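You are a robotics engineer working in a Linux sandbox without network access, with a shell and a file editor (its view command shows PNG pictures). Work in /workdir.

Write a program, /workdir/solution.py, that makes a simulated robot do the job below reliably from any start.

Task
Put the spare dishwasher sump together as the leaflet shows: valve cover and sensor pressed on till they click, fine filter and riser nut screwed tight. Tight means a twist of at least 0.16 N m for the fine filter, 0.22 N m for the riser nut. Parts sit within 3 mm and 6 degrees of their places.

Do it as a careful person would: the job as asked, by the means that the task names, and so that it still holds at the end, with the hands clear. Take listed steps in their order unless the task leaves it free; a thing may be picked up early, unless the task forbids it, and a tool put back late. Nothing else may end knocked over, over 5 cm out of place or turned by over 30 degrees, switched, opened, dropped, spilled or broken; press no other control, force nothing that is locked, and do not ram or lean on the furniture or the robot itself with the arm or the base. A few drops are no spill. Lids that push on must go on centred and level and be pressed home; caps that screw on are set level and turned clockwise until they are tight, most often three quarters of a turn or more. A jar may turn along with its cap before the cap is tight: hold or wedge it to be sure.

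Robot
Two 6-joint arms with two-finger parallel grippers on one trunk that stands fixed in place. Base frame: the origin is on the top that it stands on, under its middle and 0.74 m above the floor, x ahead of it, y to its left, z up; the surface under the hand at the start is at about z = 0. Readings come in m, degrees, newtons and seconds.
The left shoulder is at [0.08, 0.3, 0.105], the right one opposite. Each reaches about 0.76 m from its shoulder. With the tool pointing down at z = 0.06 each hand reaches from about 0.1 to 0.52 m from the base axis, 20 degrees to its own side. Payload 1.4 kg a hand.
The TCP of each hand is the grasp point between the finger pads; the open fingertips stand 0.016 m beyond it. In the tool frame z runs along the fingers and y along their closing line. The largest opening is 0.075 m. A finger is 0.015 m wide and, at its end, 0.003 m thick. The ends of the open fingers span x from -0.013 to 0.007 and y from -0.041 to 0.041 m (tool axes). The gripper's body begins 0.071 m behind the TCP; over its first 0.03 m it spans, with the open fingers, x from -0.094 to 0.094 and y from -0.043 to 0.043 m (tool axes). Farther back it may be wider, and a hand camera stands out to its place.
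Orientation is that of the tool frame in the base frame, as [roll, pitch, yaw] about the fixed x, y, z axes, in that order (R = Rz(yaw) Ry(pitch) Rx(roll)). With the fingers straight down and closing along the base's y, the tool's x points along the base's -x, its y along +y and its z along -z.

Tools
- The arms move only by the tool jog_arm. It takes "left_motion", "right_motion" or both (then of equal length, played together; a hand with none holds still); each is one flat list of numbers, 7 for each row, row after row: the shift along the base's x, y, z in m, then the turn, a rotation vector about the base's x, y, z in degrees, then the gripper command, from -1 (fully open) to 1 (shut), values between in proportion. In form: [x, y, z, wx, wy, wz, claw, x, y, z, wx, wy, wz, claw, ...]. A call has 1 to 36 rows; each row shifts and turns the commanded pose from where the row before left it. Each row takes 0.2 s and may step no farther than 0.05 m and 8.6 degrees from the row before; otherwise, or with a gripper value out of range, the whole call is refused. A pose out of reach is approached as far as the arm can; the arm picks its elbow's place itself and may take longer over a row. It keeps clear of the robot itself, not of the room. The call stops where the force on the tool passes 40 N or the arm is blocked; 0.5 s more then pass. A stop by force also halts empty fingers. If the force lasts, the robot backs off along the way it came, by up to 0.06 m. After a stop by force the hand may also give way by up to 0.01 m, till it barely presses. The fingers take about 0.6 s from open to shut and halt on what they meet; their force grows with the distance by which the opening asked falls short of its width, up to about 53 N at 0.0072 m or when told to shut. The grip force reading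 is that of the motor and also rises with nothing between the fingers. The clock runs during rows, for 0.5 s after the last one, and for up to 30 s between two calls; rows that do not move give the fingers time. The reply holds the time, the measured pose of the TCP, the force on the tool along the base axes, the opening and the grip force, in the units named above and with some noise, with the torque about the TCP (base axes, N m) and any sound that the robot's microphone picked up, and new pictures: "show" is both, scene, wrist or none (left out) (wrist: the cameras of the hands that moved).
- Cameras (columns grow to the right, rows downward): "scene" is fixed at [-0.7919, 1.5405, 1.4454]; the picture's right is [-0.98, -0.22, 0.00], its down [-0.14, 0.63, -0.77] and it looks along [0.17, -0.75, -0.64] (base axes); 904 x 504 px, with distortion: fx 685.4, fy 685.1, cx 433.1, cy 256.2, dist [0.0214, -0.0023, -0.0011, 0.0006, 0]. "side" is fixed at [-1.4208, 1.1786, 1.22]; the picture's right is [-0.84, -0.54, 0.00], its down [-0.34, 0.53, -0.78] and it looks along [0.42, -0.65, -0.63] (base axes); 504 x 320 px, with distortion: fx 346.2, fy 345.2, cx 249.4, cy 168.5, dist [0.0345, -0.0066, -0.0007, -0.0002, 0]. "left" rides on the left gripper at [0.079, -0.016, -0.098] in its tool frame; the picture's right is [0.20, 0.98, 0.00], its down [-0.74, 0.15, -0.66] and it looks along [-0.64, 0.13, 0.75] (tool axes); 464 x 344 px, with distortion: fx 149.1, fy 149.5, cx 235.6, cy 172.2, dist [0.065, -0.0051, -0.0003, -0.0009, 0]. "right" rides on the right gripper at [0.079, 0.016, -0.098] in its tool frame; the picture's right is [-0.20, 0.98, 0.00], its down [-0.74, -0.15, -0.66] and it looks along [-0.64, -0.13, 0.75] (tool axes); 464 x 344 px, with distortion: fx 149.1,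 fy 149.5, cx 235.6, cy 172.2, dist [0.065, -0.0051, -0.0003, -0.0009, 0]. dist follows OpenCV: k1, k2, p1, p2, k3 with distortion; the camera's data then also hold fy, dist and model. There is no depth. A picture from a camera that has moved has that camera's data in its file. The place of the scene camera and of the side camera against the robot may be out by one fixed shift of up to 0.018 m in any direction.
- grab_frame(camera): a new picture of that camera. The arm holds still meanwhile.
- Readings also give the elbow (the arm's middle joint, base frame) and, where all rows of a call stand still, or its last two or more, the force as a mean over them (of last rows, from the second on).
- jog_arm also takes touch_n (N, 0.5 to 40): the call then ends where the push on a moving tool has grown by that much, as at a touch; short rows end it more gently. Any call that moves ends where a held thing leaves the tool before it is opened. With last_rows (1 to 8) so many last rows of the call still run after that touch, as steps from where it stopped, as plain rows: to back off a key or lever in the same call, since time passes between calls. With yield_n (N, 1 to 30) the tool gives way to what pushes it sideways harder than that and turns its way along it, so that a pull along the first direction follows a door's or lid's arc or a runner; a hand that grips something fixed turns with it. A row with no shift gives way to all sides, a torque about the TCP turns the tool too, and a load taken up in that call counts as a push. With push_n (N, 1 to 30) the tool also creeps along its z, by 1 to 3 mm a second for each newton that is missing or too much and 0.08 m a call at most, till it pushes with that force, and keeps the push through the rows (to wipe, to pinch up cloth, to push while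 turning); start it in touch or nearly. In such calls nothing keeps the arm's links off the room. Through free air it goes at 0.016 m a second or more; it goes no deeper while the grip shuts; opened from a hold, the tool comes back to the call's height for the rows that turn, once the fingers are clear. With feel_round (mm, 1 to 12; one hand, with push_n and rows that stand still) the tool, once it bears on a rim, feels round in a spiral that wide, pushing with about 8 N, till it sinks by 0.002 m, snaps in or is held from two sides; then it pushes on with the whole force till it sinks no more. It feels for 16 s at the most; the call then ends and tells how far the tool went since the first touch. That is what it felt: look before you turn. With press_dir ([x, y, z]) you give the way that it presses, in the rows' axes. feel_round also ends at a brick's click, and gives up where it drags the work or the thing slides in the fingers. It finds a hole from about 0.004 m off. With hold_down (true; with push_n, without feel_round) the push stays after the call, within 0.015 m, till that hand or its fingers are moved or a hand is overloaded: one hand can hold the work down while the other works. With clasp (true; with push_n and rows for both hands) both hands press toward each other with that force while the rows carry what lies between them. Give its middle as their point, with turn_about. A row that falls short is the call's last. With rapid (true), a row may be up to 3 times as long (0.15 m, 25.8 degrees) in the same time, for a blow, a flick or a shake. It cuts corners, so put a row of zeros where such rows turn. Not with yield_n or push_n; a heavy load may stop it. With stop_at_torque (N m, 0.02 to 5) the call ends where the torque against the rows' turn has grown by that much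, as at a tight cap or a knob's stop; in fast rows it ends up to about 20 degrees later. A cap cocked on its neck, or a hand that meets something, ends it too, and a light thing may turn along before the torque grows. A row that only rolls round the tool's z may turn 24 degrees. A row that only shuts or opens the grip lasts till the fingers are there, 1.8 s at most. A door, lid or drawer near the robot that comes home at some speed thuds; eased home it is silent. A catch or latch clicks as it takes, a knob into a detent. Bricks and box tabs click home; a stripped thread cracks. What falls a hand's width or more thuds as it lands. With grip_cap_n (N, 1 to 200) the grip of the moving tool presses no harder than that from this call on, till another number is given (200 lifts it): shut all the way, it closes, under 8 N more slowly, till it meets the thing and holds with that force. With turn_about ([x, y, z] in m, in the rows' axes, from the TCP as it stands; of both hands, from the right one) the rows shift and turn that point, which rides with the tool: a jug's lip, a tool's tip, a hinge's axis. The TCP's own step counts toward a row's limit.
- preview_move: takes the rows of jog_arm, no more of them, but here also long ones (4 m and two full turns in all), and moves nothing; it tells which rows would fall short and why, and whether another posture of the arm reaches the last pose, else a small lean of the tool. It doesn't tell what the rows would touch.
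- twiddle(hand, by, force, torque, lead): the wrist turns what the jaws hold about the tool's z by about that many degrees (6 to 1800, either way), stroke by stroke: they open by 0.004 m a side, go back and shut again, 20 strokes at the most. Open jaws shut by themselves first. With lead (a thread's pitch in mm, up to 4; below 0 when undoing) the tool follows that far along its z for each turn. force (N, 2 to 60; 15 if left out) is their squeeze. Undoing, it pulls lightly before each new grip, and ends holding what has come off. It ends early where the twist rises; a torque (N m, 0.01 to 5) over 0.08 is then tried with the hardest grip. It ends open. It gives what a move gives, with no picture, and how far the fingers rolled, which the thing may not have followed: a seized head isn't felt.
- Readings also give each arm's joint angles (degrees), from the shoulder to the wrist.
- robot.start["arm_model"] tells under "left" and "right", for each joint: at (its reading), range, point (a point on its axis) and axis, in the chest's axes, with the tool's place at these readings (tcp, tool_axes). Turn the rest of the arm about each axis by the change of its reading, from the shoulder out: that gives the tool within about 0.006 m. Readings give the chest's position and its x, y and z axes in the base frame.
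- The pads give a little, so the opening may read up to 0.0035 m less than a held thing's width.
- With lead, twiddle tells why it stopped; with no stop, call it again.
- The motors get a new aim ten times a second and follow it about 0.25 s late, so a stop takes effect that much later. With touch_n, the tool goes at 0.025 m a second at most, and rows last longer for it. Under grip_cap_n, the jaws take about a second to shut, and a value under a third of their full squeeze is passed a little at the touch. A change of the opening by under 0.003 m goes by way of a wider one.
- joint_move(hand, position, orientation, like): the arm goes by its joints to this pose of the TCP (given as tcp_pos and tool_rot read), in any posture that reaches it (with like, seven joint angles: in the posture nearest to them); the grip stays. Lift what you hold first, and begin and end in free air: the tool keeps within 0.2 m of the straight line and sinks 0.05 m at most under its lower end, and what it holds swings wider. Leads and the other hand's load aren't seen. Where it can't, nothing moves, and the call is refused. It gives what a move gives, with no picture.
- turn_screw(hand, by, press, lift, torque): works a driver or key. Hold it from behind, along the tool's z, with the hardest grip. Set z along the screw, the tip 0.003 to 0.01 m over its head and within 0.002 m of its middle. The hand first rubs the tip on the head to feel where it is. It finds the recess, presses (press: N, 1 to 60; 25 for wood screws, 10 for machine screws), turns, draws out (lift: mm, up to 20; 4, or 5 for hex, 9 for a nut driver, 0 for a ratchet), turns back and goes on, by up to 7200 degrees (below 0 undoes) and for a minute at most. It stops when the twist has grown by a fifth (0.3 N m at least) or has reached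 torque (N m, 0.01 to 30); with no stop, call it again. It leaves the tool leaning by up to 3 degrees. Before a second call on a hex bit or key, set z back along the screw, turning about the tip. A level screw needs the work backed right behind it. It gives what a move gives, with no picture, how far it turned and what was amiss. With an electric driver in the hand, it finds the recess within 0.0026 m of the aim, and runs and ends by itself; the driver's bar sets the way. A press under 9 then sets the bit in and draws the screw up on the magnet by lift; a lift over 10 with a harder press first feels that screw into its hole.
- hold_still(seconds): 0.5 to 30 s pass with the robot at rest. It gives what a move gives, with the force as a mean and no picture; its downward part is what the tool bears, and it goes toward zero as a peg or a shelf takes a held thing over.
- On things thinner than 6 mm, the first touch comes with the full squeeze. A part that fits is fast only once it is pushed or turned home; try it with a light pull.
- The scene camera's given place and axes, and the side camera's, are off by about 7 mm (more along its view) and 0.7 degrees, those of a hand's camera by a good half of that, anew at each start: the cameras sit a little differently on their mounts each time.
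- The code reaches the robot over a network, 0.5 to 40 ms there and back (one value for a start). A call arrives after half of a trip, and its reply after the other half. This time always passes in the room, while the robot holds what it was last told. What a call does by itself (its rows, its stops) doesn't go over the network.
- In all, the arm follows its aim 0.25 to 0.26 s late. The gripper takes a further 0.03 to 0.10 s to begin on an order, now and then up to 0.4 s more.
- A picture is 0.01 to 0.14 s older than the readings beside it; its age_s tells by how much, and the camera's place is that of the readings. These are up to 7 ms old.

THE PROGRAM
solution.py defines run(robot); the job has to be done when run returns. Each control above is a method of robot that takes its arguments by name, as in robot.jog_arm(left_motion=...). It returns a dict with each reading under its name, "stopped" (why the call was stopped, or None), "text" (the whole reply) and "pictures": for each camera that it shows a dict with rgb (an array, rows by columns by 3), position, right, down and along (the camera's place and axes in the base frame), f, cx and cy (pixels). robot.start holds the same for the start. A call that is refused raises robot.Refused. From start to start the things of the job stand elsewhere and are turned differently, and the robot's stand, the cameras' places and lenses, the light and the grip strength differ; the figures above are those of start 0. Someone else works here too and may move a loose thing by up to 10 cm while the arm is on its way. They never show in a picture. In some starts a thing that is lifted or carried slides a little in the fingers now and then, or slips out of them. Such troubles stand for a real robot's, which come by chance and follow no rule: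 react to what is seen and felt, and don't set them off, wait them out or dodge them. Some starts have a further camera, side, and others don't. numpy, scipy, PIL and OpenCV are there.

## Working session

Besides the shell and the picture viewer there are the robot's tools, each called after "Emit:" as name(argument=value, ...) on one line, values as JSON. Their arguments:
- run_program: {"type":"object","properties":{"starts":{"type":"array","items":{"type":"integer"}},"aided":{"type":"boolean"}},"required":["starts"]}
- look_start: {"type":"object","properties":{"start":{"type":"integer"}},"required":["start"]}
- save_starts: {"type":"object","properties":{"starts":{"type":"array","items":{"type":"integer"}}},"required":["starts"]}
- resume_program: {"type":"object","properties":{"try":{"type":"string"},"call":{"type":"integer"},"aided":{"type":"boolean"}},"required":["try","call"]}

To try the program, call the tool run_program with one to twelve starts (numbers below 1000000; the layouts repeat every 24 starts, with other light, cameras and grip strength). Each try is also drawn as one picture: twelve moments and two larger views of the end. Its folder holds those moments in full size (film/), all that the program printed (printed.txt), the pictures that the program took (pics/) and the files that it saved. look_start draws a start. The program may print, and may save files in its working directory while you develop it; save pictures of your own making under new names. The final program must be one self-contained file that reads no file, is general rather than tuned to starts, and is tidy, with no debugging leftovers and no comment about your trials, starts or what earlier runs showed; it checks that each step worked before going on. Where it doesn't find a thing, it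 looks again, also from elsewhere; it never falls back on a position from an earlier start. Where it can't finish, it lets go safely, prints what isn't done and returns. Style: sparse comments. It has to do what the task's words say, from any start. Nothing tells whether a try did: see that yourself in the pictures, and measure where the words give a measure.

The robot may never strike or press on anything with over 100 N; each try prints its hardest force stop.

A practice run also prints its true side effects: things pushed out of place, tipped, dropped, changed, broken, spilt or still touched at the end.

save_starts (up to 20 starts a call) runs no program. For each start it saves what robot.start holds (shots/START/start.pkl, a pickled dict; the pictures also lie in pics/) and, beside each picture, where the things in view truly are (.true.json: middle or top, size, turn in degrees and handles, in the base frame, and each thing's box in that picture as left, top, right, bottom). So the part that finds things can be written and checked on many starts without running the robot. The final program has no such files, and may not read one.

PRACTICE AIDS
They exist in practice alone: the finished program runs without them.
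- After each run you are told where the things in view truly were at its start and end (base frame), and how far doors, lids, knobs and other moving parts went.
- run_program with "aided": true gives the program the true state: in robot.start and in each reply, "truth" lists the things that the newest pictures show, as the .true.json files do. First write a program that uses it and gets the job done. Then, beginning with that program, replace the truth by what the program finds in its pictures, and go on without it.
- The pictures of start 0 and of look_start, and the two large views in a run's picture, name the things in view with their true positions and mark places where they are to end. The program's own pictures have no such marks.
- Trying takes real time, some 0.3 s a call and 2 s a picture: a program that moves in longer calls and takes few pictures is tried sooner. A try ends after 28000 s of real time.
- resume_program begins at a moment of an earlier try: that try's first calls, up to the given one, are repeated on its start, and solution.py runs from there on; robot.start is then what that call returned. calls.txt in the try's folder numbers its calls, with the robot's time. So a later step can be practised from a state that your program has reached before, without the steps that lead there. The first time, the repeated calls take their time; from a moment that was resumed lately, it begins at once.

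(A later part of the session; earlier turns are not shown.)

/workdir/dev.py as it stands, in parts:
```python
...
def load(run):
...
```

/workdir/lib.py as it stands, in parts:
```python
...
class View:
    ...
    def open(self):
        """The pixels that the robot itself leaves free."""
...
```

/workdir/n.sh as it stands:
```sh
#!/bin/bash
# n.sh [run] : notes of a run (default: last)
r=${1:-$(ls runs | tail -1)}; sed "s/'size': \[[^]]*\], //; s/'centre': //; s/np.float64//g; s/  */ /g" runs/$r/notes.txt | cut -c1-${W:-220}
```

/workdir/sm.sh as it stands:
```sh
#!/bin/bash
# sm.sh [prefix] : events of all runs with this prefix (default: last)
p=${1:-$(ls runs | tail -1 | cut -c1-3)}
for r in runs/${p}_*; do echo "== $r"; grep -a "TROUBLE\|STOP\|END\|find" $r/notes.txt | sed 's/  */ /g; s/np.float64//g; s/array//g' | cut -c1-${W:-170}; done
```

Emit:
run_program(starts=[87,88,90,91,93,94,95,98], aided=true)

```text
start 87: the program ran to its end; ended at 665 s after 363 calls; force stops 0; side effects: smp filter is still touched; picture: runs/030_start87/film.png
truly, at the start (base frame, m): spare sump unit middle [0.316, 0.156, 0.041], turned -90.0 degrees; valve ball middle [0.265, -0.229, 0.008], turned 123.0 degrees; riser seal middle [0.215, 0.39, 0.016], turned -88.0 degrees; sieve plate middle [0.391, 0.433, 0.025], turned -147.0 degrees; coarse strainer middle [0.375, -0.117, 0.029], turned -159.0 degrees; valve cover middle [0.44, -0.203, 0.008], turned 177.0 degrees; fine filter middle [0.329, -0.259, 0.034], turned 119.0 degrees; riser nut middle [0.085, -0.119, 0.009], turned 174.0 degrees; red tea towel middle [0.347, -0.332, 0.026], its own corners [[0.231, -0.325, 0.001], [0.315, -0.374, 0.001], [0.475, -0.269, 0.001], [0.42, -0.369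, 0.002]], 17% lying open; blue parts tray middle [0.293, 0.392, 0.008], turned -88.0 degrees; beige parts tray middle [0.301, -0.079, 0.007], turned -90.0 degrees; sump leaflet middle [0.586, 0.156, 0.133], turned -90.0 degrees; green glass cloth middle [0.303, 0.647, 0.022], its own corners [[0.358, 0.699, 0.007], [0.318, 0.6, 0.001], [0.367, 0.617, 0.032], [0.238, 0.773, 0.001]], 25% lying open; beige narrow tray middle [0.311, -0.184, -0.305], turned -90.0 degrees; spray disc middle [0.241, -0.184, -0.302], turned -90.0 degrees
truly, at the end (base frame, m): spare sump unit middle [0.316, 0.156, 0.041], turned -90.0 degrees; sieve plate middle [0.298, 0.155, 0.072], turned -90.0 degrees; coarse strainer middle [0.375, -0.117, 0.029], turned -159.0 degrees; valve cover middle [0.27, 0.144, 0.051], turned 167.0 degrees; fine filter middle [0.2, -0.376, 0.159], turned -34.0 degrees; riser nut middle [0.319, 0.108, 0.073], turned -133.0 degrees; blue parts tray middle [0.293, 0.393, 0.008], turned -88.0 degrees; red tea towel middle [0.346, -0.325, 0.019], its own corners [[0.224, -0.327, 0.001], [0.315, -0.374, 0.001], [0.477, -0.27, 0.001], [0.428, -0.362, 0.01]], 19% lying open; green glass cloth middle [0.303, 0.647, 0.022], its own corners [[0.358, 0.699, 0.007], [0.318, 0.6, 0.001], [0.367, 0.617, 0.032], [0.238, 0.773, 0.001]], 25% lying open; beige parts tray middle [0.301, -0.079, 0.007], turned -90.0 degrees; sump leaflet middle [0.586, 0.156, 0.133], turned -90.0 degrees
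fine filter: it has slipped out of the fingers
fine filter: it has slipped out of the fingers
fine filter: it has slipped out of the fingers
fine filter: it has slipped out of the fingers
fine filter: it has slipped out of the fingers
fine filter: it has slipped out of the fingers
Stopped: it has slipped out of the fingers
Not done: fine filter, coarse strainer

start 88: the program ran to its end; ended at 771 s after 415 calls; force stops 0; side effects: none; picture: runs/030_start88/film.png
truly, at the start (base frame, m): spare sump unit middle [0.352, 0.191, 0.041], turned -90.0 degrees; riser seal middle [0.259, 0.426, 0.016], turned -90.0 degrees; sieve plate middle [0.367, 0.426, 0.026], turned -90.0 degrees; coarse strainer middle [0.305, -0.192, 0.025], turned -73.0 degrees; valve cover middle [0.47, -0.048, 0.008], turned 141.0 degrees; water sensor middle [0.251, -0.122, 0.012], turned -88.0 degrees; fine filter middle [0.333, -0.104, 0.038], turned 34.0 degrees; riser nut middle [0.131, 0.046, 0.009], turned -41.0 degrees; red tea towel middle [0.386, -0.288, 0.021], its own corners [[0.26, -0.292, 0.001], [0.351, -0.338, 0.001], [0.525, -0.237, 0.001], [0.416, -0.334, 0.023]], 19% lying open; blue parts tray middle [0.337, 0.426, 0.008], turned -90.0 degrees; beige parts tray middle [0.339, -0.062, 0.007], turned -90.0 degrees; sump leaflet middle [0.621, 0.191, 0.133], turned -90.0 degrees; green glass cloth middle [0.339, 0.682, 0.022], its own corners [[0.393, 0.734, 0.007], [0.354, 0.636, 0.001], [0.402, 0.653, 0.032], [0.273, 0.808, 0.001]], 25% lying open; spares tray middle [0.396, 0.351, -0.306], turned -90.0 degrees; beige narrow tray middle [0.346, -0.149, -0.305], turned -90.0 degrees; spray disc middle [0.276, -0.149, -0.302], turned -90.0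 degrees
truly, at the end (base frame, m): spare sump unit middle [0.351, 0.191, 0.041], turned -90.0 degrees; sieve plate middle [0.333, 0.19, 0.072], turned -90.0 degrees; coarse strainer middle [0.334, 0.233, 0.077], turned -91.0 degrees; fine filter middle [0.334, 0.233, 0.048], turned 111.0 degrees; riser nut middle [0.354, 0.143, 0.073], turned -131.0 degrees; blue parts tray middle [0.336, 0.426, 0.008], turned -90.0 degrees; red tea towel middle [0.386, -0.288, 0.021], its own corners [[0.26, -0.292, 0.001], [0.351, -0.338, 0.001], [0.525, -0.237, 0.001], [0.416, -0.334, 0.023]], 19% lying open; green glass cloth middle [0.339, 0.682, 0.022], its own corners [[0.393, 0.734, 0.007], [0.354, 0.636, 0.001], [0.402, 0.653, 0.032], [0.273, 0.808, 0.001]], 25% lying open; beige parts tray middle [0.34, -0.062, 0.007], turned -90.0 degrees
The sump is assembled.

start 90: the program ran to its end; ended at 949 s after 459 calls; force stops 0; side effects: none; picture: runs/030_start90/film.png
truly, at the start (base frame, m): spare sump unit middle [0.31, 0.151, 0.041], turned -86.0 degrees; riser seal middle [0.203, 0.39, 0.016], turned -88.0 degrees; sieve plate middle [0.279, 0.486, 0.024], turned 45.0 degrees; coarse strainer middle [0.386, -0.154, 0.029], turned -104.0 degrees; valve cover middle [0.209, -0.146, 0.013], turned 67.0 degrees; fine filter middle [0.363, -0.027, 0.038], turned -90.0 degrees; riser nut middle [0.261, -0.233, 0.009], turned -48.0 degrees; red tea towel middle [0.35, -0.323, 0.021], its own corners [[0.225, -0.327, 0.001], [0.316, -0.373, 0.001], [0.49, -0.273, 0.001], [0.38, -0.37, 0.023]], 19% lying open; blue parts tray middle [0.281, 0.393, 0.008], turned -88.0 degrees; beige parts tray middle [0.301, -0.079, 0.007], turned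 -90.0 degrees; sump leaflet middle [0.586, 0.156, 0.133], turned -90.0 degrees; green glass cloth middle [0.303, 0.647, 0.022], its own corners [[0.358, 0.699, 0.006], [0.318, 0.6, 0.001], [0.367, 0.618, 0.032], [0.236, 0.772, 0.001]], 25% lying open; beige narrow tray middle [0.311, -0.184, -0.305], turned -90.0 degrees
truly, at the end (base frame, m): spare sump unit middle [0.31, 0.151, 0.041], turned -86.0 degrees; riser seal middle [0.315, 0.103, 0.057], turned 172.0 degrees; sieve plate middle [0.291, 0.149, 0.072], turned -86.0 degrees; coarse strainer middle [0.433, 0.0, 0.029], turned 112.0 degrees; valve cover middle [0.265, 0.136, 0.051], turned 45.0 degrees; fine filter middle [0.47, 0.067, 0.028], turned 13.0 degrees; riser nut middle [0.315, 0.103, 0.073], turned -97.0 degrees; blue parts tray middle [0.281, 0.393, 0.008], turned -88.0 degrees; red tea towel middle [0.35, -0.323, 0.021], its own corners [[0.225, -0.327, 0.001], [0.316, -0.373, 0.001], [0.49, -0.273, 0.001], [0.38, -0.37, 0.023]], 19% lying open; green glass cloth middle [0.303, 0.647, 0.022], its own corners [[0.358, 0.698, 0.006], [0.318, 0.6, 0.001], [0.367, 0.618, 0.032], [0.236, 0.772, 0.001]], 25% lying open; beige parts tray middle [0.352, -0.047, 0.007], turned -84.0 degrees; sump leaflet middle [0.586, 0.156, 0.133], turned -90.0 degrees
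valve cover: it does not go in
riser nut: it does not screw home
riser nut: no hand can take it from where it lies
riser nut: the riser nut is nowhere to be seen
riser nut: no hand can take it from where it lies
riser nut: the riser nut is nowhere to be seen
riser nut: it has slipped out of the fingers
Stopped: the riser nut could not be fitted
Not done: riser nut, fine filter, coarse strainer

start 91: the program ran to its end; ended at 635 s after 383 calls; force stops 0; side effects: none; picture: runs/030_start91/film.png
truly, at the start (base frame, m): spare sump unit middle [0.341, 0.198, 0.041], turned -91.0 degrees; riser seal middle [0.254, 0.435, 0.016], turned -91.0 degrees; sieve plate middle [0.362, 0.433, 0.026], turned -91.0 degrees; coarse strainer middle [0.392, -0.176, 0.025], turned -102.0 degrees; valve cover middle [0.13, -0.072, 0.008], turned -118.0 degrees; water sensor middle [0.383, -0.028, 0.014], turned 1.0 degrees; fine filter middle [0.289, -0.036, 0.038], turned 85.0 degrees; riser nut middle [0.199, 0.083, 0.009], turned 119.0 degrees; red tea towel middle [0.386, -0.288, 0.021], its own corners [[0.26, -0.292, 0.001], [0.351, -0.338, 0.001], [0.525, -0.237, 0.001], [0.416, -0.334, 0.023]], 19% lying open; blue parts tray middle [0.332, 0.434, 0.008], turned -91.0 degrees; beige parts tray middle [0.337, -0.044, 0.007], turned -90.0 degrees; sump leaflet middle [0.621, 0.191, 0.133], turned -90.0 degrees; green glass cloth middle [0.339, 0.682, 0.022], its own corners [[0.393, 0.734, 0.007], [0.354, 0.636, 0.001], [0.402, 0.653, 0.032], [0.273, 0.808, 0.001]], 25% lying open
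truly, at the end (base frame, m): spare sump unit middle [0.342, 0.2, 0.041], turned -93.0 degrees; sieve plate middle [0.324, 0.2, 0.072], turned -92.0 degrees; coarse strainer middle [0.326, 0.242, 0.077], turned -93.0 degrees; fine filter middle [0.326, 0.243, 0.048], turned -60.0 degrees; riser nut middle [0.342, 0.152, 0.073], turned -118.0 degrees; blue parts tray middle [0.332, 0.434, 0.008], turned -91.0 degrees; red tea towel middle [0.386, -0.288, 0.021], its own corners [[0.26, -0.292, 0.001], [0.351, -0.338, 0.001], [0.525, -0.237, 0.001], [0.416, -0.334, 0.023]], 19% lying open; green glass cloth middle [0.339, 0.682, 0.022], its own corners [[0.393, 0.734, 0.007], [0.354, 0.636, 0.001], [0.402, 0.653, 0.032], [0.273, 0.808, 0.001]], 25% lying open; beige parts tray middle [0.337, -0.044, 0.007], turned -90.0 degrees
The sump is assembled.

start 93: the program ran to its end; ended at 708 s after 402 calls; force stops 0; side effects: none; picture: runs/030_start93/film.png
truly, at the start (base frame, m): spare sump unit middle [0.329, 0.127, 0.041], turned -89.0 degrees; riser seal middle [0.244, 0.355, 0.016], turned -89.0 degrees; sieve plate middle [0.425, 0.41, 0.024], turned -19.0 degrees; coarse strainer middle [0.141, -0.018, 0.025], turned 111.0 degrees; valve cover middle [0.205, -0.126, 0.008], turned 147.0 degrees; water sensor middle [0.477, -0.095, 0.01], turned -6.0 degrees; fine filter middle [0.297, -0.252, 0.034], turned 5.0 degrees; riser nut middle [0.411, -0.182, 0.013], turned 32.0 degrees; red tea towel middle [0.386, -0.359, 0.021], its own corners [[0.26, -0.363, 0.001], [0.351, -0.409, 0.001], [0.525, -0.308, 0.001], [0.416, -0.405, 0.023]], 19% lying open; blue parts tray middle [0.322, 0.356, 0.008], turned -89.0 degrees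; beige parts tray middle [0.337, -0.115, 0.007], turned -90.0 degrees; sump leaflet middle [0.621, 0.12, 0.133], turned -90.0 degrees; green glass cloth middle [0.339, 0.612, 0.022], its own corners [[0.393, 0.663, 0.007], [0.354, 0.565, 0.001], [0.402, 0.582, 0.032], [0.273, 0.737, 0.001]], 25% lying open; spares tray middle [0.396, 0.28, -0.306], turned -90.0 degrees; drain pump motor middle [0.396, 0.12, -0.271], turned -90.0 degrees; hub seal middle [0.311, 0.424, -0.298], turned -90.0 degrees
truly, at the end (base frame, m): spare sump unit middle [0.329, 0.127, 0.041], turned -89.0 degrees; riser seal middle [0.332, 0.079, 0.057], turned 174.0 degrees; sieve plate middle [0.311, 0.126, 0.072], turned -89.0 degrees; coarse strainer middle [0.311, 0.169, 0.077], turned 90.0 degrees; fine filter middle [0.311, 0.169, 0.048], turned 100.0 degrees; riser nut middle [0.332, 0.079, 0.073], turned 144.0 degrees; blue parts tray middle [0.322, 0.356, 0.008], turned -89.0 degrees; red tea towel middle [0.386, -0.359, 0.021], its own corners [[0.26, -0.363, 0.001], [0.351, -0.409, 0.001], [0.525, -0.308, 0.001], [0.416, -0.405, 0.023]], 19% lying open; green glass cloth middle [0.339, 0.612, 0.022], its own corners [[0.393, 0.663, 0.007], [0.354, 0.565, 0.001], [0.402, 0.582, 0.032], [0.273, 0.737, 0.001]], 25% lying open; beige parts tray middle [0.337, -0.115, 0.007], turned -90.0 degrees
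The sump is assembled.

start 94: the program ran to its end; ended at 910 s after 522 calls; force stops 0; side effects: none; picture: runs/030_start94/film.png
truly, at the start (base frame, m): spare sump unit middle [0.33, 0.189, 0.041], turned -84.0 degrees; riser seal middle [0.23, 0.424, 0.016], turned -88.0 degrees; sieve plate middle [0.355, 0.515, 0.025], turned -37.0 degrees; coarse strainer middle [0.116, 0.05, 0.025], turned 125.0 degrees; valve cover middle [0.333, -0.045, 0.012], turned -139.0 degrees; water sensor middle [0.456, -0.047, 0.01], turned -26.0 degrees; fine filter middle [0.448, -0.171, 0.034], turned 149.0 degrees; riser nut middle [0.313, -0.229, 0.009], turned 99.0 degrees; red tea towel middle [0.385, -0.287, 0.021], its own corners [[0.262, -0.291, 0.001], [0.351, -0.338, 0.001], [0.52, -0.232, 0.001], [0.42, -0.334, 0.023]], 19% lying open; blue parts tray middle [0.308, 0.426, 0.008], turned -88.0 degrees; beige parts tray middle [0.335, -0.041, 0.007], turned -95.0 degrees; sump leaflet middle [0.621, 0.191, 0.133], turned -90.0 degrees; green glass cloth middle [0.339, 0.682, 0.022], its own corners [[0.393, 0.734, 0.007], [0.354, 0.636, 0.001], [0.402, 0.653, 0.032], [0.273, 0.808, 0.001]], 25% lying open
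truly, at the end (base frame, m): spare sump unit middle [0.33, 0.189, 0.041], turned -84.0 degrees; riser seal middle [0.336, 0.142, 0.057], turned 148.0 degrees; sieve plate middle [0.312, 0.187, 0.072], turned -84.0 degrees; coarse strainer middle [0.308, 0.23, 0.077], turned 95.0 degrees; valve cover middle [0.285, 0.173, 0.051], turned -176.0 degrees; fine filter middle [0.308, 0.229, 0.048], turned 38.0 degrees; riser nut middle [0.336, 0.141, 0.073], turned -12.0 degrees; blue parts tray middle [0.308, 0.426, 0.008], turned -88.0 degrees; red tea towel middle [0.385, -0.287, 0.021], its own corners [[0.262, -0.291, 0.001], [0.351, -0.338, 0.001], [0.52, -0.232, 0.001], [0.42, -0.334, 0.023]], 19% lying open; green glass cloth middle [0.339, 0.682, 0.022], its own corners [[0.393, 0.734, 0.007], [0.354, 0.636, 0.001], [0.402, 0.653, 0.032], [0.273, 0.808, 0.001]], 25% lying open; beige parts tray middle [0.334, -0.041, 0.007], turned -95.0 degrees
valve cover: it is not at its place
valve cover: it does not go in
The sump is assembled.

start 95: the program ran to its end; ended at 629 s after 353 calls; force stops 0; side effects: none; picture: runs/030_start95/film.png
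truly, at the start (base frame, m): spare sump unit middle [0.333, 0.198, 0.041], turned -91.0 degrees; valve ball middle [0.474, -0.07, 0.008], turned 32.0 degrees; riser seal middle [0.259, 0.426, 0.016], turned -90.0 degrees; sieve plate middle [0.426, 0.486, 0.025], turned -101.0 degrees; coarse strainer middle [0.288, -0.019, 0.029], turned -60.0 degrees; valve cover middle [0.141, 0.09, 0.008], turned 147.0 degrees; water sensor middle [0.414, -0.104, 0.014], turned -157.0 degrees; fine filter middle [0.109, -0.051, 0.034], turned -39.0 degrees; riser nut middle [0.206, -0.177, 0.009], turned 42.0 degrees; red tea towel middle [0.386, -0.288, 0.021], its own corners [[0.26, -0.292, 0.001], [0.351, -0.338, 0.001], [0.525, -0.237, 0.001], [0.416, -0.334, 0.023]], 19% lying open; blue parts tray middle [0.337, 0.426, 0.008], turned -90.0 degrees; beige parts tray middle [0.337, -0.044, 0.007], turned -90.0 degrees; sump leaflet middle [0.621, 0.191, 0.133], turned -90.0 degrees; green glass cloth middle [0.339, 0.682, 0.022], its own corners [[0.393, 0.734, 0.007], [0.354, 0.636, 0.001], [0.402, 0.653, 0.032], [0.273, 0.808, 0.001]], 25% lying open; beige narrow tray middle [0.346, -0.149, -0.305], turned -90.0 degrees; spray disc middle [0.276, -0.149, -0.302], turned -90.0 degrees
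truly, at the end (base frame, m): spare sump unit middle [0.333, 0.198, 0.041], turned -91.0 degrees; sieve plate middle [0.315, 0.198, 0.072], turned -91.0 degrees; coarse strainer middle [0.317, 0.241, 0.077], turned -91.0 degrees; fine filter middle [0.316, 0.241, 0.048], turned -171.0 degrees; riser nut middle [0.334, 0.15, 0.073], turned 66.0 degrees; blue parts tray middle [0.336, 0.426, 0.008], turned -90.0 degrees; red tea towel middle [0.386, -0.288, 0.021], its own corners [[0.26, -0.292, 0.001], [0.351, -0.338, 0.001], [0.525, -0.237, 0.001], [0.416, -0.334, 0.023]], 19% lying open; green glass cloth middle [0.339, 0.682, 0.022], its own corners [[0.393, 0.734, 0.007], [0.354, 0.636, 0.001], [0.402, 0.653, 0.032], [0.273, 0.808, 0.001]], 25% lying open; beige parts tray middle [0.336, -0.044, 0.007], turned -90.0 degrees
The sump is assembled.

start 98: the program ran to its end; ended at 870 s after 480 calls; force stops 0; side effects: none; picture: runs/030_start98/film.png
truly, at the start (base frame, m): spare sump unit middle [0.295, 0.152, 0.041], turned -95.0 degrees; valve ball middle [0.442, -0.138, 0.008], turned 137.0 degrees; sieve plate middle [0.32, 0.49, 0.025], turned -146.0 degrees; coarse strainer middle [0.351, -0.259, 0.025], turned -27.0 degrees; valve cover middle [0.151, -0.032, 0.008], turned -59.0 degrees; water sensor middle [0.243, -0.035, 0.014], turned 90.0 degrees; fine filter middle [0.363, -0.027, 0.038], turned -90.0 degrees; riser nut middle [0.101, -0.131, 0.009], turned -39.0 degrees; red tea towel middle [0.348, -0.327, 0.024], its own corners [[0.224, -0.326, 0.001], [0.316, -0.374, 0.001], [0.489, -0.275, 0.001], [0.394, -0.366, 0.005]], 18% lying open; blue parts tray middle [0.273, 0.398, 0.008], turned -90.0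 degrees; beige parts tray middle [0.301, -0.079, 0.007], turned -90.0 degrees; sump leaflet middle [0.586, 0.156, 0.133], turned -90.0 degrees; green glass cloth middle [0.303, 0.647, 0.022], its own corners [[0.358, 0.699, 0.007], [0.318, 0.6, 0.001], [0.367, 0.617, 0.032], [0.238, 0.773, 0.001]], 25% lying open; beige narrow tray middle [0.311, -0.184, -0.305], turned -90.0 degrees
truly, at the end (base frame, m): spare sump unit middle [0.296, 0.152, 0.041], turned -95.0 degrees; sieve plate middle [0.279, 0.153, 0.072], turned -95.0 degrees; coarse strainer middle [0.282, 0.196, 0.077], turned 85.0 degrees; fine filter middle [0.282, 0.195, 0.048], turned -123.0 degrees; riser nut middle [0.294, 0.104, 0.073], turned 6.0 degrees; blue parts tray middle [0.273, 0.398, 0.008], turned -90.0 degrees; red tea towel middle [0.347, -0.324, 0.021], its own corners [[0.222, -0.328, 0.001], [0.316, -0.374, 0.001], [0.49, -0.276, 0.001], [0.402, -0.369, 0.01]], 19% lying open; green glass cloth middle [0.303, 0.647, 0.022], its own corners [[0.358, 0.699, 0.007], [0.318, 0.6, 0.001], [0.367, 0.617, 0.032], [0.238, 0.773, 0.001]], 25% lying open; beige parts tray middle [0.301, -0.079, 0.007], turned -90.0 degrees; sump leaflet middle [0.586, 0.156, 0.133], turned -90.0 degrees
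valve ball: the right arm met something on its way
The sump is assembled.
```

```bash
cd /workdir && ./sm.sh 030
```

```text
== runs/030_start87
344 TROUBLE fine filter it has slipped out of the fingers
347 TROUBLE fine filter it has slipped out of the fingers
350 TROUBLE fine filter it has slipped out of the fingers
353 TROUBLE fine filter it has slipped out of the fingers
356 TROUBLE fine filter it has slipped out of the fingers
359 TROUBLE fine filter it has slipped out of the fingers
363 END 1279 70
== runs/030_start88
118 find water sensor (([180.2, -38.7, 8.1]), (86.68489045820125))
139 find water sensor (([183.1, 0.8, 9.5]), (0.0008987901084375852))
415 END 1408 91
== runs/030_start90
184 TROUBLE valve cover it does not go in
197 find_sump 0.65 [ 0.2 -0.2 1.5 -0. -2.1 3. ]
346 TROUBLE riser nut it does not screw home
351 find_sump 0.61 [ 0.2 0.3 -0.3 -1.9 -0.4 -5.7]
357 find riser nut (([452.7, 94.8, 18.7]), (90.46057259364432))
357 TROUBLE riser nut no hand can take it from where it lies
361 find_sump 0.81 [ 0.4 -0.7 -0.7 3. 3.2 0.8]
390 find riser nut None
390 TROUBLE riser nut the riser nut is nowhere to be seen
395 find_sump 0.62 [-0.7 0.6 0.9 -3.7 -4.4 1.5]
401 find riser nut (([454.9, 89.2, 19. ]), (87.27373695110732))
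401 TROUBLE riser nut no hand can take it from where it lies
405 find_sump 0.82 [ 0.6 -0.6 -0.5 3.5 1.2 -1. ]
433 find riser nut None
433 TROUBLE riser nut the riser nut is nowhere to be seen
438 find_sump 0.64 [-0.3 0.5 0.3 -2.7 0.2 0.3]
444 find riser nut (([399.4, 59.2, 23.2]), (89.76936314356382))
457 TROUBLE riser nut it has slipped out of the fingers
459 END 1634 106
== runs/030_start91
383 END 1256 60
== runs/030_start93
188 find sieve plate (([319. , 356.5, 25.2]), (1.0595927245211363))
402 END 1314 67
== runs/030_start94
165 TROUBLE valve cover it is not at its place
171 find_sump 0.75 [-0.3 -0.4 -0.4 3.1 -0.1 2. ]
179 find valve cover (([284.2, 176. , 52.5]), (0.0021093992846154055))
234 TROUBLE valve cover it does not go in
248 find valve cover (([159. , -18.4, 8. ]), (0.00025627434997878664))
254 find_sump 0.79 [-0.5 0.6 -0.3 0.5 1. 1.3]
458 find fine filter (([147. , -79.7, 33.8]), (6.651767956667844e-05))
522 END 1678 71
== runs/030_start95
353 END 1235 64
== runs/030_start98
93 STOP stopped in row 19 (right hand): the arm was blocked; the commanded pose is now the measured one
93 TROUBLE valve ball the right arm met something on its way
129 find valve ball (([284. , 140. , 47.6]), (8.537736462515939e-07))
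135 find_sump 0.9 [ 0.4 -0.2 1. -1.3 -2.4 2.3]
231 find sieve plate (([268.9, 395. , 25.7]), (0.6136538255955035))
265 find riser nut (([ 84.9, -54.9, 9. ]), (0.0010928819593222984))
480 END 1544 86
```

```bash
cd /workdir && W=170 ./n.sh 030_start87 | tail -32; python3 - <<'E'
import pickle
L=pickle.load(open('/workdir/runs/030_start87/log.pkl','rb')); C=pickle.load(open('/workdir/runs/030_start87/calls.pkl','rb'))
for i in range(340,len(L)):
    r=L[i]; print(i,len(list(C[i][1].values())[0])//7,{k:v for k,v in C[i][1].items() if 'motion' not in k},r['right_tcp_pos'],r['right_grip_width'],r['right_grip_force'],r['stopped'],[l for l in r['text'].split('\n') if not l.startswith(('left_','right_','t:','chest','truth'))][:3])
E
```

```text
292 stroke 0.0364 119 [ 1.6 0.7 -1.8] [-0.4 0. -0.5] [-26. -24. 2.] 
297 stroke 0.0367 119 [ 0.9 -0. -0.6] [ 0.5 -0.3 1.6] [-6. 1. 6.] 
302 stroke 0.0367 119 [ 1.3 0.1 -1.7] [0.2 0.9 0.8] [-14. -13. 1.] 
308 stroke 0.0364 120 [ 0.7 -0.5 -0.3] [ 3.3 -2.7 3.1] [40. 49. 5.] 
313 stroke 0.0365 119 [ 1.1 0.2 -1.3] [-0.4 0. 1.3] [-21. -24. 4.] 
318 stroke 0.0367 120 [ 0.4 -0.4 -1.1] [ 3.1 -2.1 2.5] [45. 57. 5.] 
323 stroke 0.0365 15 [-0.6 -0.5 -0.8] [ 0.1 -0.4 0. ] [8. 8. 3.] stopped in row 6 (left hand): the torque 
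331 stroke 0.0367 1 [ 0.6 -1.1 0.8] [-0.1 0.2 -0.5] [-29. 8. -1.] stopped in row 3 (left hand): the torque 
334 sump 0.9 [-0.2 -0.6 0.2 0.6 2.2 0.1]
334 place riser nut 0.68 [ -0.3 0.3 1.2 -17.9 -16.5 0.1] {[0.319, 0.108, 0.073], 'tilt': 0} 0.92
334 KEEP
337 hover fine filter 0.82 [-0.3 1.7 -0.2 0.1 -0.8 -0. ]
340 down [-0.4 0.5 -1.5 1.2 3.8 -0.5]
342 grip 0.0476 54 [ 0.6 -0.5 1.9 -6.5 -5.6 -0.1]
344 TROUBLE fine filter it has slipped out of the fingers
344 KEEP
347 inhand 0.38 [ 2.1 -1.7 -0.9 29.3 36.3 -2.3] 0.0213 (array([-23. , 0.6, -1.5]), 8)
347 TROUBLE fine filter it has slipped out of the fingers
347 KEEP
350 inhand 0.37 [ 2.6 -0.8 -0.1 16.2 54. -1.7] 0.0212 (array([-22.1, -12.2, -0.4]), 7)
350 TROUBLE fine filter it has slipped out of the fingers
350 KEEP
353 inhand 0.4 [ 2.1 1.2 8.5 -1.2 44. -3.6] 0.0209 (array([-14.2, -24.1, 8.2]), 5)
353 TROUBLE fine filter it has slipped out of the fingers
353 KEEP
356 inhand 0.34 [ 4.7 1.1 0.3 -15.4 86.3 0.7] 0.0179 (array([-23.1, -2.6, 1. ]), 3)
356 TROUBLE fine filter it has slipped out of the fingers
356 KEEP
359 inhand 0.43 [ 2.6 -1.1 5.9 23.5 49.5 -2.7] 0.0179 (array([-21.1, -14.6, 6.1]), 4)
359 TROUBLE fine filter it has slipped out of the fingers
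362 inhand 0.39 [ 2.4 0.1 -0.7 1.6 40. -0.4] 0.0178 (array([-13.9, -22.8, -1.1]), 4)
363 END 1279 70
340 2 {'touch_n': 7} [0.331, -0.2568, 0.0746] 0.0657 0.1 None ["right joints allow a turn about the tool's z of: [160.0, -90.0]"]
341 1 {} [0.3306, -0.2561, 0.0737] 0.0657 0.0 None ["right joints allow a turn about the tool's z of: [160.0, -90.0]"]
342 2 {'grip_cap_n': 60} [0.3299, -0.2558, 0.071] 0.0476 54.0 None ["right joints allow a turn about the tool's z of: [160.0, -90.0]"]
343 5 {} [0.3296, -0.256, 0.1014] 0.0471 50.4 None ["right joints allow a turn about the tool's z of: [160.0, -90.0]"]
344 1 {'show': 'wrist'} [0.3295, -0.2565, 0.1011] 0.0224 53.8 stopped in row 1 (right hand): the held thing left the tool; the commanded pose is now the measured one ["right joints allow a turn about the tool's z of: [160.0, -90.0]", 'stopped in row 1 (right hand): the held thing left the tool; the commanded pose is now the measured one']
345 4 {} [0.3295, -0.2565, 0.1012] 0.0215 54.0 None ["right joints allow a turn about the tool's z of: [160.0, -90.0]"]
346 19 {} [0.1166, -0.0532, 0.1075] 0.0213 53.5 None ["right joints allow a turn about the tool's z of: [70.0, -180.0]"]
347 1 {'show': 'wrist'} [0.1166, -0.0535, 0.107] 0.0213 54.3 None ["right joints allow a turn about the tool's z of: [70.0, -180.0]"]
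348 4 {} [0.1164, -0.0538, 0.107] 0.0212 54.0 None ["right joints allow a turn about the tool's z of: [70.0, -180.0]"]
349 11 {} [0.1178, -0.0524, 0.1059] 0.0212 54.0 None ["right joints allow a turn about the tool's z of: [100.0, -140.0]"]
350 1 {'show': 'wrist'} [0.1182, -0.0526, 0.1059] 0.0212 54.0 None ["right joints allow a turn about the tool's z of: [100.0, -140.0]"]
351 4 {} [0.1182, -0.0526, 0.1059] 0.0211 54.5 None ["right joints allow a turn about the tool's z of: [100.0, -140.0]"]
352 15 {} [0.1148, -0.0495, 0.1092] 0.0209 53.6 None ["right joints allow a turn about the tool's z of: [130.0, -110.0]"]
353 1 {'show': 'wrist'} [0.115, -0.0492, 0.1092] 0.0209 54.2 None ["right joints allow a turn about the tool's z of: [130.0, -110.0]"]
354 4 {} [0.115, -0.0492, 0.1091] 0.0208 53.3 None ["right joints allow a turn about the tool's z of: [130.0, -110.0]"]
355 19 {} [0.1173, -0.055, 0.105] 0.0179 54.2 None ["right joints allow a turn about the tool's z of: [70.0, -180.0]"]
356 1 {'show': 'wrist'} [0.1173, -0.055, 0.105] 0.0179 54.2 None ["right joints allow a turn about the tool's z of: [70.0, -180.0]"]
357 4 {} [0.1173, -0.055, 0.105] 0.0179 54.3 None ["right joints allow a turn about the tool's z of: [70.0, -180.0]"]
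358 12 {} [0.1169, -0.0517, 0.1094] 0.0179 53.9 None ["right joints allow a turn about the tool's z of: [100.0, -140.0]"]
359 1 {'show': 'wrist'} [0.117, -0.0517, 0.1094] 0.0179 54.6 None ["right joints allow a turn about the tool's z of: [100.0, -140.0]"]
360 4 {} [0.117, -0.0517, 0.1094] 0.0178 54.1 None ["right joints allow a turn about the tool's z of: [100.0, -140.0]"]
361 15 {} [0.1174, -0.0508, 0.1072] 0.0178 53.8 None ["right joints allow a turn about the tool's z of: [130.0, -110.0]"]
362 1 {'show': 'wrist'} [0.1175, -0.0509, 0.1073] 0.0178 54.4 None ["right joints allow a turn about the tool's z of: [130.0, -110.0]"]
363 23 {} [0.1998, -0.3942, 0.2046] 0.0177 54.0 None ["right joints allow a turn about the tool's z of: [140.0, -130.0]"]
```

```bash
cd /workdir && cat t33.py t36.py; python3 t33.py 030_start87 "[337,344,347,356]" 0.07; python3 t36.py 030_start87 335 348 filter; grep -a "grip 0.0[45]" runs/02[789]*/notes.txt runs/030*/notes.txt | sed 's/  */ /g'
```

```text
from off import *
# t33.py run "calls" half : crops round the TCP
run=sys.argv[1]; calls=eval(sys.argv[2]); half=float(sys.argv[3]) if len(sys.argv)>3 else 0.04
film(run,calls,eval(sys.argv[4]) if len(sys.argv)>4 else 'tcp',half,300,4)
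from off import *
np.set_printoptions(precision=1)
run=sys.argv[1]; a0,a1=map(int,sys.argv[2:4])
L=pickle.load(open(f'runs/{run}/log.pkl','rb')); C=pickle.load(open(f'runs/{run}/calls.pkl','rb')); base=int(open(f'runs/{run}/base.txt').read())
st=sorted(int(s.split('_')[-1][:-4]) for s in glob.glob(f'runs/{run}/state_*.pkl'))[0]; d,arms=state(run,st)
for i in range(a0-base,a1-base+1):
    k=C[i][1]; side=[x for x in k if 'motion' in x][0].split('_')[0]; a=arms[side=='right']; T=a.true(a.angles(L[i])); rows=np.reshape(k[side+'_motion'],(-1,7))
    t=[(1000*np.array(t['centre']),t['tilt']) for t in L[i].get('truth',[]) if len(sys.argv)>4 and sys.argv[4] in t['name']]
    print(i+base,side[0],len(rows),'cmd',1000*rows[:,:3].sum(0),'tip',1000*carry(T,[0,0,TIP]),'y%.0f p%.0f'%(deg(hand_yaw(T)),deg(np.arcsin(T[2,0]))),'w',L[i][side+'_grip_width'],'F',np.array(L[i][side+'_contact_force']),{x:y for x,y in k.items() if 'motion' not in x},(L[i]['stopped'] or '')[30:75],L[i].get('heard') or '',*t)
335 l 11 cmd [-104.   258.3   82.9] tip [214.4 390.3 187.9] y31 p-23 w 0.0497 F [0.9 0.1 0.5] {}   (array([ 329., -259.,   34.]), 0)
336 r 12 cmd [ 129.7  134.9 -102. ] tip [ 331.2 -253.1   87.6] y40 p-7 w 0.0657 F [-0.1 -1.   1.5] {}   (array([ 329., -259.,   34.]), 0)
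337 r 1 cmd [0. 0. 0.] tip [ 331.3 -253.2   87.6] y40 p-7 w 0.0657 F [-0.8  0.5  0.7] {'show': 'wrist'}   (array([ 329., -259.,   34.]), 0)
338 r 2 cmd [  0.7   2.3 -19.2] tip [ 332.4 -250.2   67.9] y41 p-7 w 0.0657 F [-0.3  0.5  1. ] {}   (array([ 329., -259.,   34.]), 0)
339 r 1 cmd [-0.5 -0.9  0.5] tip [ 332.  -250.6   68. ] y41 p-7 w 0.0657 F [ 2.4 -0.4  1.3] {}   (array([ 329., -259.,   34.]), 0)
340 r 2 cmd [ -0.1  -0.5 -13.6] tip [ 332.4 -251.6   56. ] y41 p-7 w 0.0657 F [0.3 0.5 1.5] {'touch_n': 7}   (array([ 329., -259.,   34.]), 0)
341 r 1 cmd [-0.4  0.5 -1.6] tip [ 332.  -250.9   55.2] y41 p-7 w 0.0657 F [-0.4 -0.9  1.1] {}   (array([ 329., -259.,   34.]), 0)
342 r 2 cmd [0. 0. 0.] tip [ 331.2 -250.5   52.6] y41 p-7 w 0.0476 F [-0.4  0.2  0.2] {'grip_cap_n': 60}   (array([ 323., -254.,   36.]), 4)
343 r 5 cmd [ 0.2 -0.3 32.1] tip [ 330.8 -250.6   83. ] y41 p-7 w 0.0471 F [ 0.  -0.3 -1.5] {}   (array([ 321., -256.,   66.]), 5)
344 r 1 cmd [0. 0. 0.] tip [ 330.7 -251.2   82.6] y41 p-6 w 0.0224 F [-0.2  0.3 -0.4] {'show': 'wrist'}  the held thing left the tool; the commanded   (array([ 306., -260.,   63.]), 9)
345 r 4 cmd [0. 0. 0.] tip [ 330.7 -251.2   82.7] y41 p-6 w 0.0215 F [-0.1  0.3 -0.7] {}   (array([ 306., -260.,   63.]), 9)
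346 r 19 cmd [-213.3  203.6    5.7] tip [120.9 -59.8  85.3] y26 p-7 w 0.0213 F [-0.4  2.2  0.7] {}   (array([ 97., -61.,  65.]), 8)
347 r 1 cmd [0. 0. 0.] tip [120.9 -60.2  84.9] y26 p-7 w 0.0213 F [0.  0.6 0.5] {'show': 'wrist'}   (array([ 97., -61.,  65.]), 8)
348 r 4 cmd [0. 0. 0.] tip [120.7 -60.5  84.9] y26 p-7 w 0.0212 F [ 0.6 -0.4  0.1] {}   (array([ 97., -61.,  65.]), 7)
runs/027_start55/notes.txt:330 grip 0.0522 56.6 [-0.1 -0.3 0.5 -1.4 3.9 -0.1]
runs/027_start57/notes.txt:353 grip 0.0525 60 [-0.5 -0.8 -1.4 -3.9 0.1 -0.3]
runs/027_start57/notes.txt:368 grip 0.0525 60 [-0.4 0.2 0.8 -2.1 1.6 1.2]
runs/027_start62/notes.txt:352 grip 0.0525 59.2 [ 0.7 -0. -1.6 0.8 -1.2 -2.1]
runs/028_start52/notes.txt:373 grip 0.0528 53.1 [-0.3 -1.2 -0.9 -2.8 2.3 -0.9]
runs/028_start58/notes.txt:332 grip 0.052 56.2 [ 1.3 0.1 0.9 -1.8 0. 2. ]
runs/028_start65/notes.txt:306 grip 0.0528 52.3 [-0.5 0. -0. -0.6 0.3 -0.7]
runs/028_start65/notes.txt:353 grip 0.0476 36.1 [ 0.1 -0. 0.7 -3. -2.8 -6.7]
runs/029_start72/notes.txt:290 grip 0.0526 53.2 [-0.1 -0.5 -0.2 -1.3 -3.9 -2.9]
runs/029_start72/notes.txt:310 grip 0.0526 53.4 [ 0.3 -0.5 1.1 -6.4 -4.5 -6. ]
runs/029_start73/notes.txt:291 grip 0.0522 53.9 [-1.3 -0.1 -0.7 -1.7 3.6 -0.7]
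runs/029_start73/notes.txt:310 grip 0.0527 53.8 [ 0.5 0. -0.6 -1.6 2. -3.8]
runs/029_start75/notes.txt:390 grip 0.0523 58.9 [ 0.6 -0.6 0.7 -2.7 -3.2 -6. ]
runs/029_start77/notes.txt:394 grip 0.0524 56.7 [-0.9 0.2 -1.6 2.1 2. 1.5]
runs/029_start80/notes.txt:298 grip 0.0527 54.1 [ 0.4 0.7 -0.9 2.1 -1.2 -2.5]
runs/029_start83/notes.txt:282 grip 0.0522 57.8 [-0. -0.8 0.9 -5.5 1.8 5.2]
runs/029_start84/notes.txt:303 grip 0.0518 56.5 [-0. 0.6 -0.3 2.9 -3.4 0.8]
runs/029_start84/notes.txt:322 grip 0.0522 56.6 [ 0.5 0.1 -0.8 3.8 1.6 -3.1]
runs/030_start87/notes.txt:342 grip 0.0476 54 [ 0.6 -0.5 1.9 -6.5 -5.6 -0.1]
runs/030_start88/notes.txt:325 grip 0.0521 58.9 [ 0.4 -0.3 0.7 1.1 0. -2.2]
runs/030_start88/notes.txt:340 grip 0.0528 59 [ 0.3 0. -0.1 -6.2 -3.1 2.2]
runs/030_start91/notes.txt:296 grip 0.0549 58.2 [ 1.1 0.3 1.6 -2.9 -4. 3.3]
runs/030_start93/notes.txt:325 grip 0.0523 49.8 [ 0. -0.2 -0.1 5.5 2.8 -1.9]
runs/030_start93/notes.txt:341 grip 0.0528 49.9 [ 0.7 -0.4 0.5 2.5 -2.7 -1. ]
runs/030_start94/notes.txt:441 grip 0.0525 50 [ 0. -0.5 -1.3 -0.9 3.8 -0.6]
runs/030_start94/notes.txt:466 grip 0.0528 49.8 [-0.1 -0.3 -0.6 2.1 0.9 0.1]
runs/030_start95/notes.txt:299 grip 0.052 58 [-0.1 0.5 1. -1.5 1. 3.8]
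runs/030_start98/notes.txt:387 grip 0.0522 58.9 [ 1. -0.7 0.3 -3.1 -1.1 -4. ]
```

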